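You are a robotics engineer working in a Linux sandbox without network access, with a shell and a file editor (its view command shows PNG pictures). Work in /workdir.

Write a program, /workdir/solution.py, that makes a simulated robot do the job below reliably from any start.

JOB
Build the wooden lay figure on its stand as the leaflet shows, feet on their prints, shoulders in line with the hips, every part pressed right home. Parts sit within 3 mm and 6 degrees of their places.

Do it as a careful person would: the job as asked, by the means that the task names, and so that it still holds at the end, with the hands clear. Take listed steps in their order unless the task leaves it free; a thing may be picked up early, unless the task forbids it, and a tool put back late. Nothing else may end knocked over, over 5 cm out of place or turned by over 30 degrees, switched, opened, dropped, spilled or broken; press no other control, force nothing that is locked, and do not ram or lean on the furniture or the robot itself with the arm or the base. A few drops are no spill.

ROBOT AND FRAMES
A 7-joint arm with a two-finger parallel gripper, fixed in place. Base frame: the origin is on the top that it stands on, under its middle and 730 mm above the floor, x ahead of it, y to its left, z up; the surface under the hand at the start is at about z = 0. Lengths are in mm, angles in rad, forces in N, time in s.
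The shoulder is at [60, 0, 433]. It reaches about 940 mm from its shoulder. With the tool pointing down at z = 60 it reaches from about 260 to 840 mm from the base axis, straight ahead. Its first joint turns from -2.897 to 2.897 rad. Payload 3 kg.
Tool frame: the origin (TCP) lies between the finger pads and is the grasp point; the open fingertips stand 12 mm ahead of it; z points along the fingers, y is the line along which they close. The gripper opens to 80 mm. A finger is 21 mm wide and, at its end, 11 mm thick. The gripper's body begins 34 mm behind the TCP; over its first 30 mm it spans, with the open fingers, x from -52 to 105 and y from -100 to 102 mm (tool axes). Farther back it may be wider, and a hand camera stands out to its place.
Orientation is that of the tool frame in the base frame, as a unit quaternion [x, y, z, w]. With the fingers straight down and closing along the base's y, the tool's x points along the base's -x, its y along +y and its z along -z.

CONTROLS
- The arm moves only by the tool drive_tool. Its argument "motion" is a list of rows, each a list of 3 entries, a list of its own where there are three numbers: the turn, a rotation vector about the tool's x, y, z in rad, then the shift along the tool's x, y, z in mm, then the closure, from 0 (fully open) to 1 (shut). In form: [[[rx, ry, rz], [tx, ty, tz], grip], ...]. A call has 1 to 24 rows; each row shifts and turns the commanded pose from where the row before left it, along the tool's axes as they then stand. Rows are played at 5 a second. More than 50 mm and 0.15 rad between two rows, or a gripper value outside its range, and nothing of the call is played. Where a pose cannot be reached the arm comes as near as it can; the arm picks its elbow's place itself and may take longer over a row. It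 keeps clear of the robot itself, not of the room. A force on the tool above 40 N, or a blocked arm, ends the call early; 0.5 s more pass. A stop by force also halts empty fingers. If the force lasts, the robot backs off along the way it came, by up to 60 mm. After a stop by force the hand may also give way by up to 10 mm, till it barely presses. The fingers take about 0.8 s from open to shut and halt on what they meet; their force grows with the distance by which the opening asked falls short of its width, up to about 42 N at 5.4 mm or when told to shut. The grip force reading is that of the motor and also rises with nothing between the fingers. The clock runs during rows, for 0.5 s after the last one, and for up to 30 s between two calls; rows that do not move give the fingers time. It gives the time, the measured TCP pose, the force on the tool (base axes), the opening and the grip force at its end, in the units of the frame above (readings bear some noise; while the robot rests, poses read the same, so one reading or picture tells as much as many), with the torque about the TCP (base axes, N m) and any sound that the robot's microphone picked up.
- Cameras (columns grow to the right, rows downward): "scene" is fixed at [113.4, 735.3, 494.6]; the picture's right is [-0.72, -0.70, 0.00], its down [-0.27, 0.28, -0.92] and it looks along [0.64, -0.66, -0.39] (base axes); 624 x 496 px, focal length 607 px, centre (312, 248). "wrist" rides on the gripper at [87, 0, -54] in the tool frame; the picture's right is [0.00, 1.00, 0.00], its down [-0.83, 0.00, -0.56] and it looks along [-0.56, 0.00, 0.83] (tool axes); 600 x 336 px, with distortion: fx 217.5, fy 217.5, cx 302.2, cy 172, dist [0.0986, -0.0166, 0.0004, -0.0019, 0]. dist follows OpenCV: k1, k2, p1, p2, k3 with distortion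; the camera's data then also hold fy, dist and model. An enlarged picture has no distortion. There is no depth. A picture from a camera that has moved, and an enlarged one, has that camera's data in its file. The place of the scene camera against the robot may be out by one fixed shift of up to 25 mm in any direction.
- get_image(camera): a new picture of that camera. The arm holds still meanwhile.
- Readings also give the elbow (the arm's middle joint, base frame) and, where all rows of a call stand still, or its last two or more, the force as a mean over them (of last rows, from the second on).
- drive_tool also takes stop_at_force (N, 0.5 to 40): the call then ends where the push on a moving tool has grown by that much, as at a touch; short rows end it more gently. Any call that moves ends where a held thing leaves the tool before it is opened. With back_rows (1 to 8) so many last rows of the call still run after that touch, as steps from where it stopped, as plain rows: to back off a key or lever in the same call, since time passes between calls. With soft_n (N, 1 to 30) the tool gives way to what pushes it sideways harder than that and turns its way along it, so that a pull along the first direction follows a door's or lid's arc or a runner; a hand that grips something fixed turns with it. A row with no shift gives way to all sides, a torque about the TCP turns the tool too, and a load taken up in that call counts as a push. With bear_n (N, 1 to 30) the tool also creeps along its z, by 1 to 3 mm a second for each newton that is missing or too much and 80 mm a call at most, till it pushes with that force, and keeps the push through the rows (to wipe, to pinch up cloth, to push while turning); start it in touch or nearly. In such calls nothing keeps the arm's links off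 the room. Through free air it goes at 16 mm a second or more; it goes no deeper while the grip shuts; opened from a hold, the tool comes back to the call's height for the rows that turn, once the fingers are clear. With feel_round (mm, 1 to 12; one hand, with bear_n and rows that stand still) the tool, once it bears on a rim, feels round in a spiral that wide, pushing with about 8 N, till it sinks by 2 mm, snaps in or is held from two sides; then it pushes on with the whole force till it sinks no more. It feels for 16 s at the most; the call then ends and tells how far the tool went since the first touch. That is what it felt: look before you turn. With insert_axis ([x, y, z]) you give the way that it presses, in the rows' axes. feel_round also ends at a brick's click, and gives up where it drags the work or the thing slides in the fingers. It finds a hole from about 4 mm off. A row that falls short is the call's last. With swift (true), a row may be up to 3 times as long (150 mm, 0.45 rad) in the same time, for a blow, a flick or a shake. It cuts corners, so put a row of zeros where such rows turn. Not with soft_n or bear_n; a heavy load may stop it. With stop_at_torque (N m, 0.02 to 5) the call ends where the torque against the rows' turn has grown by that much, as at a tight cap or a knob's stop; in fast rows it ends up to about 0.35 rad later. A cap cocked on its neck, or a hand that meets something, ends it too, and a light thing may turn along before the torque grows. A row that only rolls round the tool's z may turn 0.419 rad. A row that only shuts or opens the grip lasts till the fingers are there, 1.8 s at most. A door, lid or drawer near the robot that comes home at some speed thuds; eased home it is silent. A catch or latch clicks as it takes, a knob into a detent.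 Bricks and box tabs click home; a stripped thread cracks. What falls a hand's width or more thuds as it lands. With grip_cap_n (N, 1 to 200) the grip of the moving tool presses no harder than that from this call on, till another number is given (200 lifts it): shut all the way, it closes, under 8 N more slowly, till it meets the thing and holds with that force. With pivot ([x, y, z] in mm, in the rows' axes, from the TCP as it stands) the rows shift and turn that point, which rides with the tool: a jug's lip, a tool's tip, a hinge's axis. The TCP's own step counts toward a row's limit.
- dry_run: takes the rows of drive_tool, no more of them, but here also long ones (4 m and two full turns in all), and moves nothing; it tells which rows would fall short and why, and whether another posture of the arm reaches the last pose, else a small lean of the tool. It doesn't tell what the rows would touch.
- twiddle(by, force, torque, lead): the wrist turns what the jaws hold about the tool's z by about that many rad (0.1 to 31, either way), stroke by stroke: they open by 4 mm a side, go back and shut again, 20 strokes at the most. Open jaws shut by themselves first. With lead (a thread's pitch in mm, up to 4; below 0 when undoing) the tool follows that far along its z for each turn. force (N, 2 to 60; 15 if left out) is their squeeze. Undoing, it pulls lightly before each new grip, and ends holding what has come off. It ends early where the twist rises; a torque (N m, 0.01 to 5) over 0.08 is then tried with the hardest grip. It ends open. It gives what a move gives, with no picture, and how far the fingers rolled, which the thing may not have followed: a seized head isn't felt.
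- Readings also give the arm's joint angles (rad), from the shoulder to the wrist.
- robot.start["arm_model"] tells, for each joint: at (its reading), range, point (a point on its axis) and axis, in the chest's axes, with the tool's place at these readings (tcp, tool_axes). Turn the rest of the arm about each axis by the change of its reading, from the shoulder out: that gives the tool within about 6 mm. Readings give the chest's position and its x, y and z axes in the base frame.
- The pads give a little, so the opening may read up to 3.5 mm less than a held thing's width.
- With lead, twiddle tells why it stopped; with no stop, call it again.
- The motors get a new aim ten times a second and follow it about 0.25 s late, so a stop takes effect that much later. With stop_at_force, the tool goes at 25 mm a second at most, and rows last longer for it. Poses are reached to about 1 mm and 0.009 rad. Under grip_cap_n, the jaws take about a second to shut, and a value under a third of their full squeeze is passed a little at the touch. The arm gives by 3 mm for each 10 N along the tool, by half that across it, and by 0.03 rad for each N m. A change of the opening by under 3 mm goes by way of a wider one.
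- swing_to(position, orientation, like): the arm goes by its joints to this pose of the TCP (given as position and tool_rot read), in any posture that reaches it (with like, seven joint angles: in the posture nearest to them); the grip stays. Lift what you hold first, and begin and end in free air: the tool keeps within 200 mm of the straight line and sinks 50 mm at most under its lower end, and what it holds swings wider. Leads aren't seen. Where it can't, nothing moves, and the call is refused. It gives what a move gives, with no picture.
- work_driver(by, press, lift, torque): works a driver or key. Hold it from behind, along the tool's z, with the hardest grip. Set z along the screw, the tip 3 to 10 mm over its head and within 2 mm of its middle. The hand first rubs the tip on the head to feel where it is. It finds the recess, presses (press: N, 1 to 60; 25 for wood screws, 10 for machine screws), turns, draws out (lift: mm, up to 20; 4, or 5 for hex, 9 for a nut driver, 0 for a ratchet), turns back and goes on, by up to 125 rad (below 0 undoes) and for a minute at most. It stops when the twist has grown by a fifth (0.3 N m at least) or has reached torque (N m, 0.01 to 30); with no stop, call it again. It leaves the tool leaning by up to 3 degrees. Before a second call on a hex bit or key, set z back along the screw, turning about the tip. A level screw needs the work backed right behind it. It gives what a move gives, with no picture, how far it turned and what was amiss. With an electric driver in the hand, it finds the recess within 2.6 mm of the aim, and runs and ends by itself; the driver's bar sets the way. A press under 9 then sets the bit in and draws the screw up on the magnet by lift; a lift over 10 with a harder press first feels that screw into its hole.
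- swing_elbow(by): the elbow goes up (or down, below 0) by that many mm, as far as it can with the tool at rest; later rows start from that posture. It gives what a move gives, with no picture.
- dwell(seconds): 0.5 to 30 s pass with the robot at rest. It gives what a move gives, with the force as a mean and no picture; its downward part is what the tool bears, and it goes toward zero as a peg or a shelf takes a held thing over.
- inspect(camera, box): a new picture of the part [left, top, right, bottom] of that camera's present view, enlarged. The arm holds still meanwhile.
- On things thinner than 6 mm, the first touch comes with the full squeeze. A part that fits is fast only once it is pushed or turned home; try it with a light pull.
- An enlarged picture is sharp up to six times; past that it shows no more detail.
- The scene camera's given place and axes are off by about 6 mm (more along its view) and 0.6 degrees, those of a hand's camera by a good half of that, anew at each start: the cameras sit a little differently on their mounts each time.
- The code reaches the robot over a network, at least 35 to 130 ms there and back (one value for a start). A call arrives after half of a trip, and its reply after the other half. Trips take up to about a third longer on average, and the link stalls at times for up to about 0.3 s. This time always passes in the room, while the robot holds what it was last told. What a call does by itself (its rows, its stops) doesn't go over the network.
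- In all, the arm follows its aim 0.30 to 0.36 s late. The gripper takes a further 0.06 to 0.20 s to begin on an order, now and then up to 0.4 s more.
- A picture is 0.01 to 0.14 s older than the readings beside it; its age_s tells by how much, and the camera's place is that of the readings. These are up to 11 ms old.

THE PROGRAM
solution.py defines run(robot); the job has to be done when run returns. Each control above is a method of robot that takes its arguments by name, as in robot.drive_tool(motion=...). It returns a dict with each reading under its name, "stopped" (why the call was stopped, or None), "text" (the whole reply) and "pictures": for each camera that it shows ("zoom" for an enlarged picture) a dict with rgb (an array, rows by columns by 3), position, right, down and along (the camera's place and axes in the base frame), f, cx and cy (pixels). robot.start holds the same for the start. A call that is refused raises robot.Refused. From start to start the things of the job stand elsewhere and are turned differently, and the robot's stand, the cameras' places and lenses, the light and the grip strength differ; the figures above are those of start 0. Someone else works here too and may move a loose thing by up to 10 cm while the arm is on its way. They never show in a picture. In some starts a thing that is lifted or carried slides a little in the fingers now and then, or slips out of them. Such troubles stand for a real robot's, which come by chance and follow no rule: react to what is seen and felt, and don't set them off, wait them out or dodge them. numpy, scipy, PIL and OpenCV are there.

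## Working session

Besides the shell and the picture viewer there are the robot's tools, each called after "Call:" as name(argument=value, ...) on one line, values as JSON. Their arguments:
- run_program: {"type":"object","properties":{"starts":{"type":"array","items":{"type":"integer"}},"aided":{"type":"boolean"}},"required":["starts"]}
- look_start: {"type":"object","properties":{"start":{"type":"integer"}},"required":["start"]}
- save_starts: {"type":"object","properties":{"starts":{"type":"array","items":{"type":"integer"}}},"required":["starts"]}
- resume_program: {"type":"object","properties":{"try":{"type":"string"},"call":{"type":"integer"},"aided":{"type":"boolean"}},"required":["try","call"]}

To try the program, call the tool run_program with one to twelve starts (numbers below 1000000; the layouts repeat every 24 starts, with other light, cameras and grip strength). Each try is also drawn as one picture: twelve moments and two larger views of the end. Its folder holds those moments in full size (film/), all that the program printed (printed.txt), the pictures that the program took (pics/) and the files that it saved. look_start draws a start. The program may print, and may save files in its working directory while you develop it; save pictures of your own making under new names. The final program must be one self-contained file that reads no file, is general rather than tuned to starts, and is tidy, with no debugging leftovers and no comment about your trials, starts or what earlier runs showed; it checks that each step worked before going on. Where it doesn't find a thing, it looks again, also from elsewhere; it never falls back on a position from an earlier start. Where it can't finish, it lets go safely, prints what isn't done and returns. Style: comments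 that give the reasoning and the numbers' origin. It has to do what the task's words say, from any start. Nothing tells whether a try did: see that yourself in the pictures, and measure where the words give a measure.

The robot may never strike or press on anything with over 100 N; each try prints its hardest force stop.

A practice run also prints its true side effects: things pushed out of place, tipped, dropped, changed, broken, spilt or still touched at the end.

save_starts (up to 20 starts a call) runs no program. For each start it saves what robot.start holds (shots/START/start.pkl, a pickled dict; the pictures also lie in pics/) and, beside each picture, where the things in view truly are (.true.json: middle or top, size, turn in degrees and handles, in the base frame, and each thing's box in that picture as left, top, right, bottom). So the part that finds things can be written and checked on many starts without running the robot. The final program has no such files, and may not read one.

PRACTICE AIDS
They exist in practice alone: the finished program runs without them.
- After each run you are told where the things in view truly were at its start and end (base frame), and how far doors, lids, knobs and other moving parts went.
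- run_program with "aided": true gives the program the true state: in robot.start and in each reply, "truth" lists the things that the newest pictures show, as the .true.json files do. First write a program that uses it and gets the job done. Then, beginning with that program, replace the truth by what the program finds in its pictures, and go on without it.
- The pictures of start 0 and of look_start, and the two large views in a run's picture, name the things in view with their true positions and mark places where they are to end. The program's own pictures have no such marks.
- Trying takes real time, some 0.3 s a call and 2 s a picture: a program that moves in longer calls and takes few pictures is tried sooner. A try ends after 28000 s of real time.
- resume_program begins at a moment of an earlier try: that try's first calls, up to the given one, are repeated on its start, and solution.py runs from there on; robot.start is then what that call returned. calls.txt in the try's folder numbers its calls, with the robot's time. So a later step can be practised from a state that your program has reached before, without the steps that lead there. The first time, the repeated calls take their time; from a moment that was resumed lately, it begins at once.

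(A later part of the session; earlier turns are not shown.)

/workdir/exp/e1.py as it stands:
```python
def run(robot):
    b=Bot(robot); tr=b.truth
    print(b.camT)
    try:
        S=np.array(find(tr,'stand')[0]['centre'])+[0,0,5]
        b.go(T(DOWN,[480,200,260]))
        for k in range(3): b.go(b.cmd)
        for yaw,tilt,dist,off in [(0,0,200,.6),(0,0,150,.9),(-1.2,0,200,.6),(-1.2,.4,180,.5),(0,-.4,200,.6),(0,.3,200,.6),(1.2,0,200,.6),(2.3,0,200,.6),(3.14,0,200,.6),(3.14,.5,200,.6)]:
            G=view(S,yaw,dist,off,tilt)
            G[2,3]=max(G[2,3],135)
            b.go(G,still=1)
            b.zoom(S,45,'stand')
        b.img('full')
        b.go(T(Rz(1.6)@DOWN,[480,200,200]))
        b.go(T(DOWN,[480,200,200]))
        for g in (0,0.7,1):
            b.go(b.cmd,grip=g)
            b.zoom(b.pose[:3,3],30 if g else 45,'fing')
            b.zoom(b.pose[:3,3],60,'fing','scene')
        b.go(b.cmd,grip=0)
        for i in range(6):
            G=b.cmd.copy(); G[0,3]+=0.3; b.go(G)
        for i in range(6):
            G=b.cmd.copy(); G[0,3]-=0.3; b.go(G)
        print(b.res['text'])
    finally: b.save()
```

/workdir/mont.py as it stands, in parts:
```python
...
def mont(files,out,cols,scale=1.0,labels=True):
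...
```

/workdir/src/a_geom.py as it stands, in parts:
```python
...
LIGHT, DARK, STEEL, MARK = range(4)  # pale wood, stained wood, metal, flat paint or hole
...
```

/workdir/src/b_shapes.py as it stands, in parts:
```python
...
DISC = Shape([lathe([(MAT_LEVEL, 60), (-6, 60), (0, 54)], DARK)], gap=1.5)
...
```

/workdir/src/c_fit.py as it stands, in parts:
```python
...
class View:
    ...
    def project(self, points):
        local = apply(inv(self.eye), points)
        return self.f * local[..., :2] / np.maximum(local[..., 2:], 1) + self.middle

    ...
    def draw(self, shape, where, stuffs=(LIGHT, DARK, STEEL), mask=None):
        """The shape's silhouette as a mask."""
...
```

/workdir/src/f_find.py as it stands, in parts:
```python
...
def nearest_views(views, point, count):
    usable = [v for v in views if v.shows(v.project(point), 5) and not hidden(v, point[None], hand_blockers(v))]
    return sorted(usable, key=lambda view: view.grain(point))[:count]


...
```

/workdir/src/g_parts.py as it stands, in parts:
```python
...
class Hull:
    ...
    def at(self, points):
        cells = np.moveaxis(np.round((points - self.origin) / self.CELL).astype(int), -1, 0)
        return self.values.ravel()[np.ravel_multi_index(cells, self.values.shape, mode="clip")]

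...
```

View /workdir/v/a.jpg

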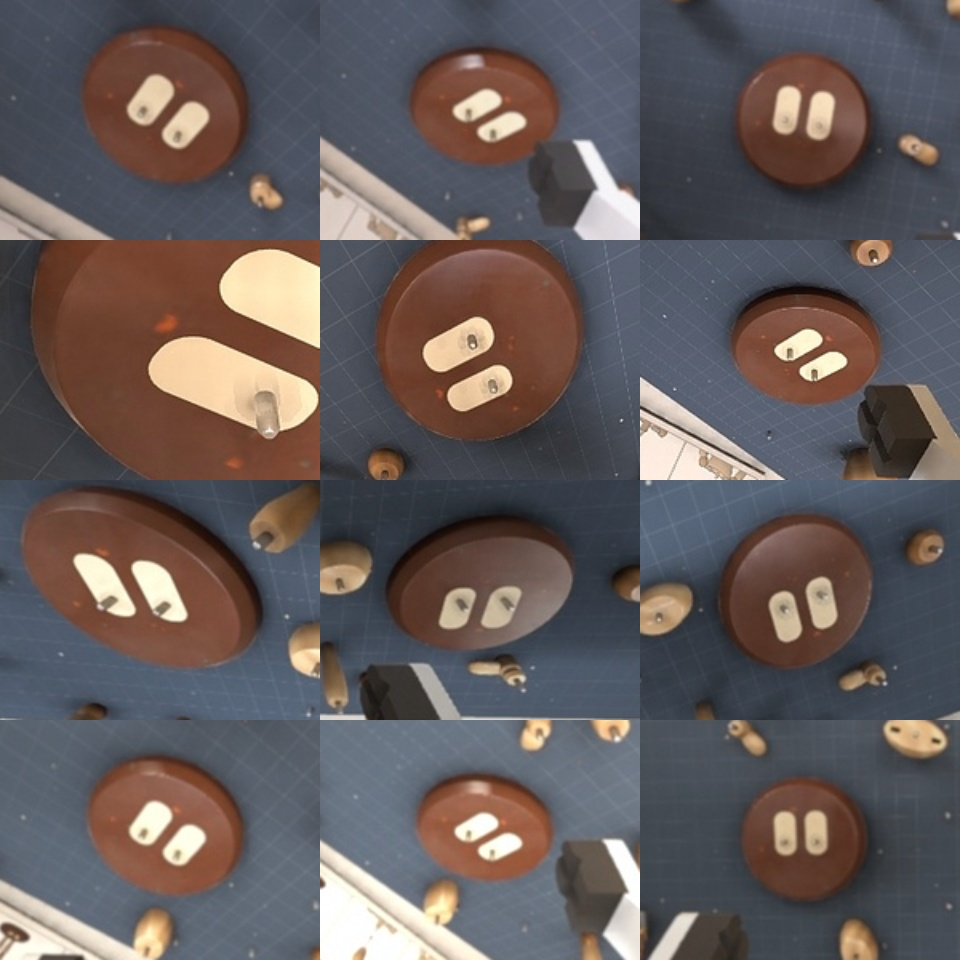

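```bash
cd /workdir; sed -i "s#between('src/b_shapes.py','    def outline(self, eye, most):','\\\\n\\\\n\# ----'#between('src/a_geom.py','    def outline(self, eye, most):',None#" t/e1.py; sed -n 3p t/e1.py | cut -c1-120; ./py t/e1.py; tail -8 src/a_geom.py; cat > t/o.py <<'E'
from t.ev import *
ims=[]
for r,c in (('025_start0',100),('025_start9',100),('025_start21',100),('025_start19',120)):
    w,V=at(r,30,'survey'); 
    for v in nearest_views(V,w.stand[:3,3],3):
        m=cv2.erode(v.draw(DISC,w.stand),np.ones((5,5)))>0
        R,G,B=np.moveaxis(v.smooth,2,0)
        h=np.percentile(((G-B)/np.maximum(R-B,1))[m],40)
        y=((G-B)-h*(R-B))/(G+20)
        p=v.project(w.stand[:3,3]).astype(int); p=np.clip(p,[100,75],v.size-[100,75])
        im=np.dstack([np.clip(128+(y-.06)/.04*127,0,255).astype(np.uint8)]*3)
        ims.append(cv2.resize(im[p[1]-75:p[1]+75,p[0]-100:p[0]+100],None,fx=1.6,fy=1.6))
        o=[round(h,2),np.percentile(y[m],[10,50,75])]
        for k in ('neck','waist','head','foot'):
            q=[p for p in w.loose if p.kind==k][0]; mm=cv2.erode(v.draw(q.shape,q.pose,(LIGHT,DARK)),np.ones((3,3)))>0
            if mm.sum()>30: o+=[k,np.percentile(y[mm],[25,50,75])]
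        print(*o)
mont(ims,'v/a.jpg',3,1)
E
./py t/o.py
```

```text
between('src/a_geom.py','    def outline(self, eye, most):',None,'''    def outline(self, eye):
        return np.bincount(i[depth.max(1, initial=-1e9) < margin], minlength=len(points)) > 0

    def outline(self, eye):
        """The edge samples that face the eye, how long each looks, and whether it is an outline or only a crease."""
        sight = eye - self.points
        left, right = (self.left * sight).sum(1) > 0, (self.right * sight).sum(1) > 0
        k = np.flatnonzero((left != right) | (self.sharp & left & right))
        return k, self.lengths[k] * norm(np.cross(self.tangents[k], unit(sight[k]))), left[k] != right[k]
0.26 [-0.02  0.    0.02] neck [0.05 0.09 0.12] waist [0.09 0.12 0.13] head [0.08 0.09 0.1 ] foot [0.07 0.08 0.1 ]
0.27 [-0.02  0.    0.02] neck [0.05 0.08 0.11] waist [0.08 0.1  0.12] head [-0.    0.05  0.08] foot [0.06 0.08 0.09]
0.26 [-0.02  0.01  0.03] neck [0.03 0.07 0.09] waist [0.07 0.09 0.12] head [0.08 0.09 0.1 ] foot [-0.02 -0.    0.05]
0.29 [-0.01  0.01  0.02] waist [0.1  0.11 0.12]
0.28 [-0.03  0.    0.02] neck [0.08 0.11 0.14] waist [0.08 0.1  0.12] foot [0.09 0.1  0.12]
0.27 [-0.02  0.    0.02] neck [0.09 0.11 0.13] waist [0.06 0.08 0.1 ] head [0.04 0.05 0.05] foot [0.07 0.09 0.11]
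0.28 [-0.02  0.    0.02] foot [0.08 0.1  0.11]
0.27 [-0.02  0.    0.02] waist [0.03 0.07 0.1 ] head [0.03 0.03 0.03] foot [0.09 0.1  0.11]
0.26 [-0.02  0.01  0.03] neck [0.05 0.09 0.12] waist [0.07 0.1  0.12] head [0.09 0.11 0.12] foot [0.08 0.1  0.11]
0.28 [-0.02  0.01  0.02] head [0.1  0.12 0.13] foot [0.11 0.13 0.14]
0.3 [-0.02  0.    0.02] head [0.1  0.12 0.13] foot [0.1  0.12 0.15]
0.28 [-0.02  0.    0.03] neck [0.06 0.08 0.1 ] waist [0.09 0.1  0.12] head [0.01 0.02 0.03] foot [0.1  0.11 0.12]
```

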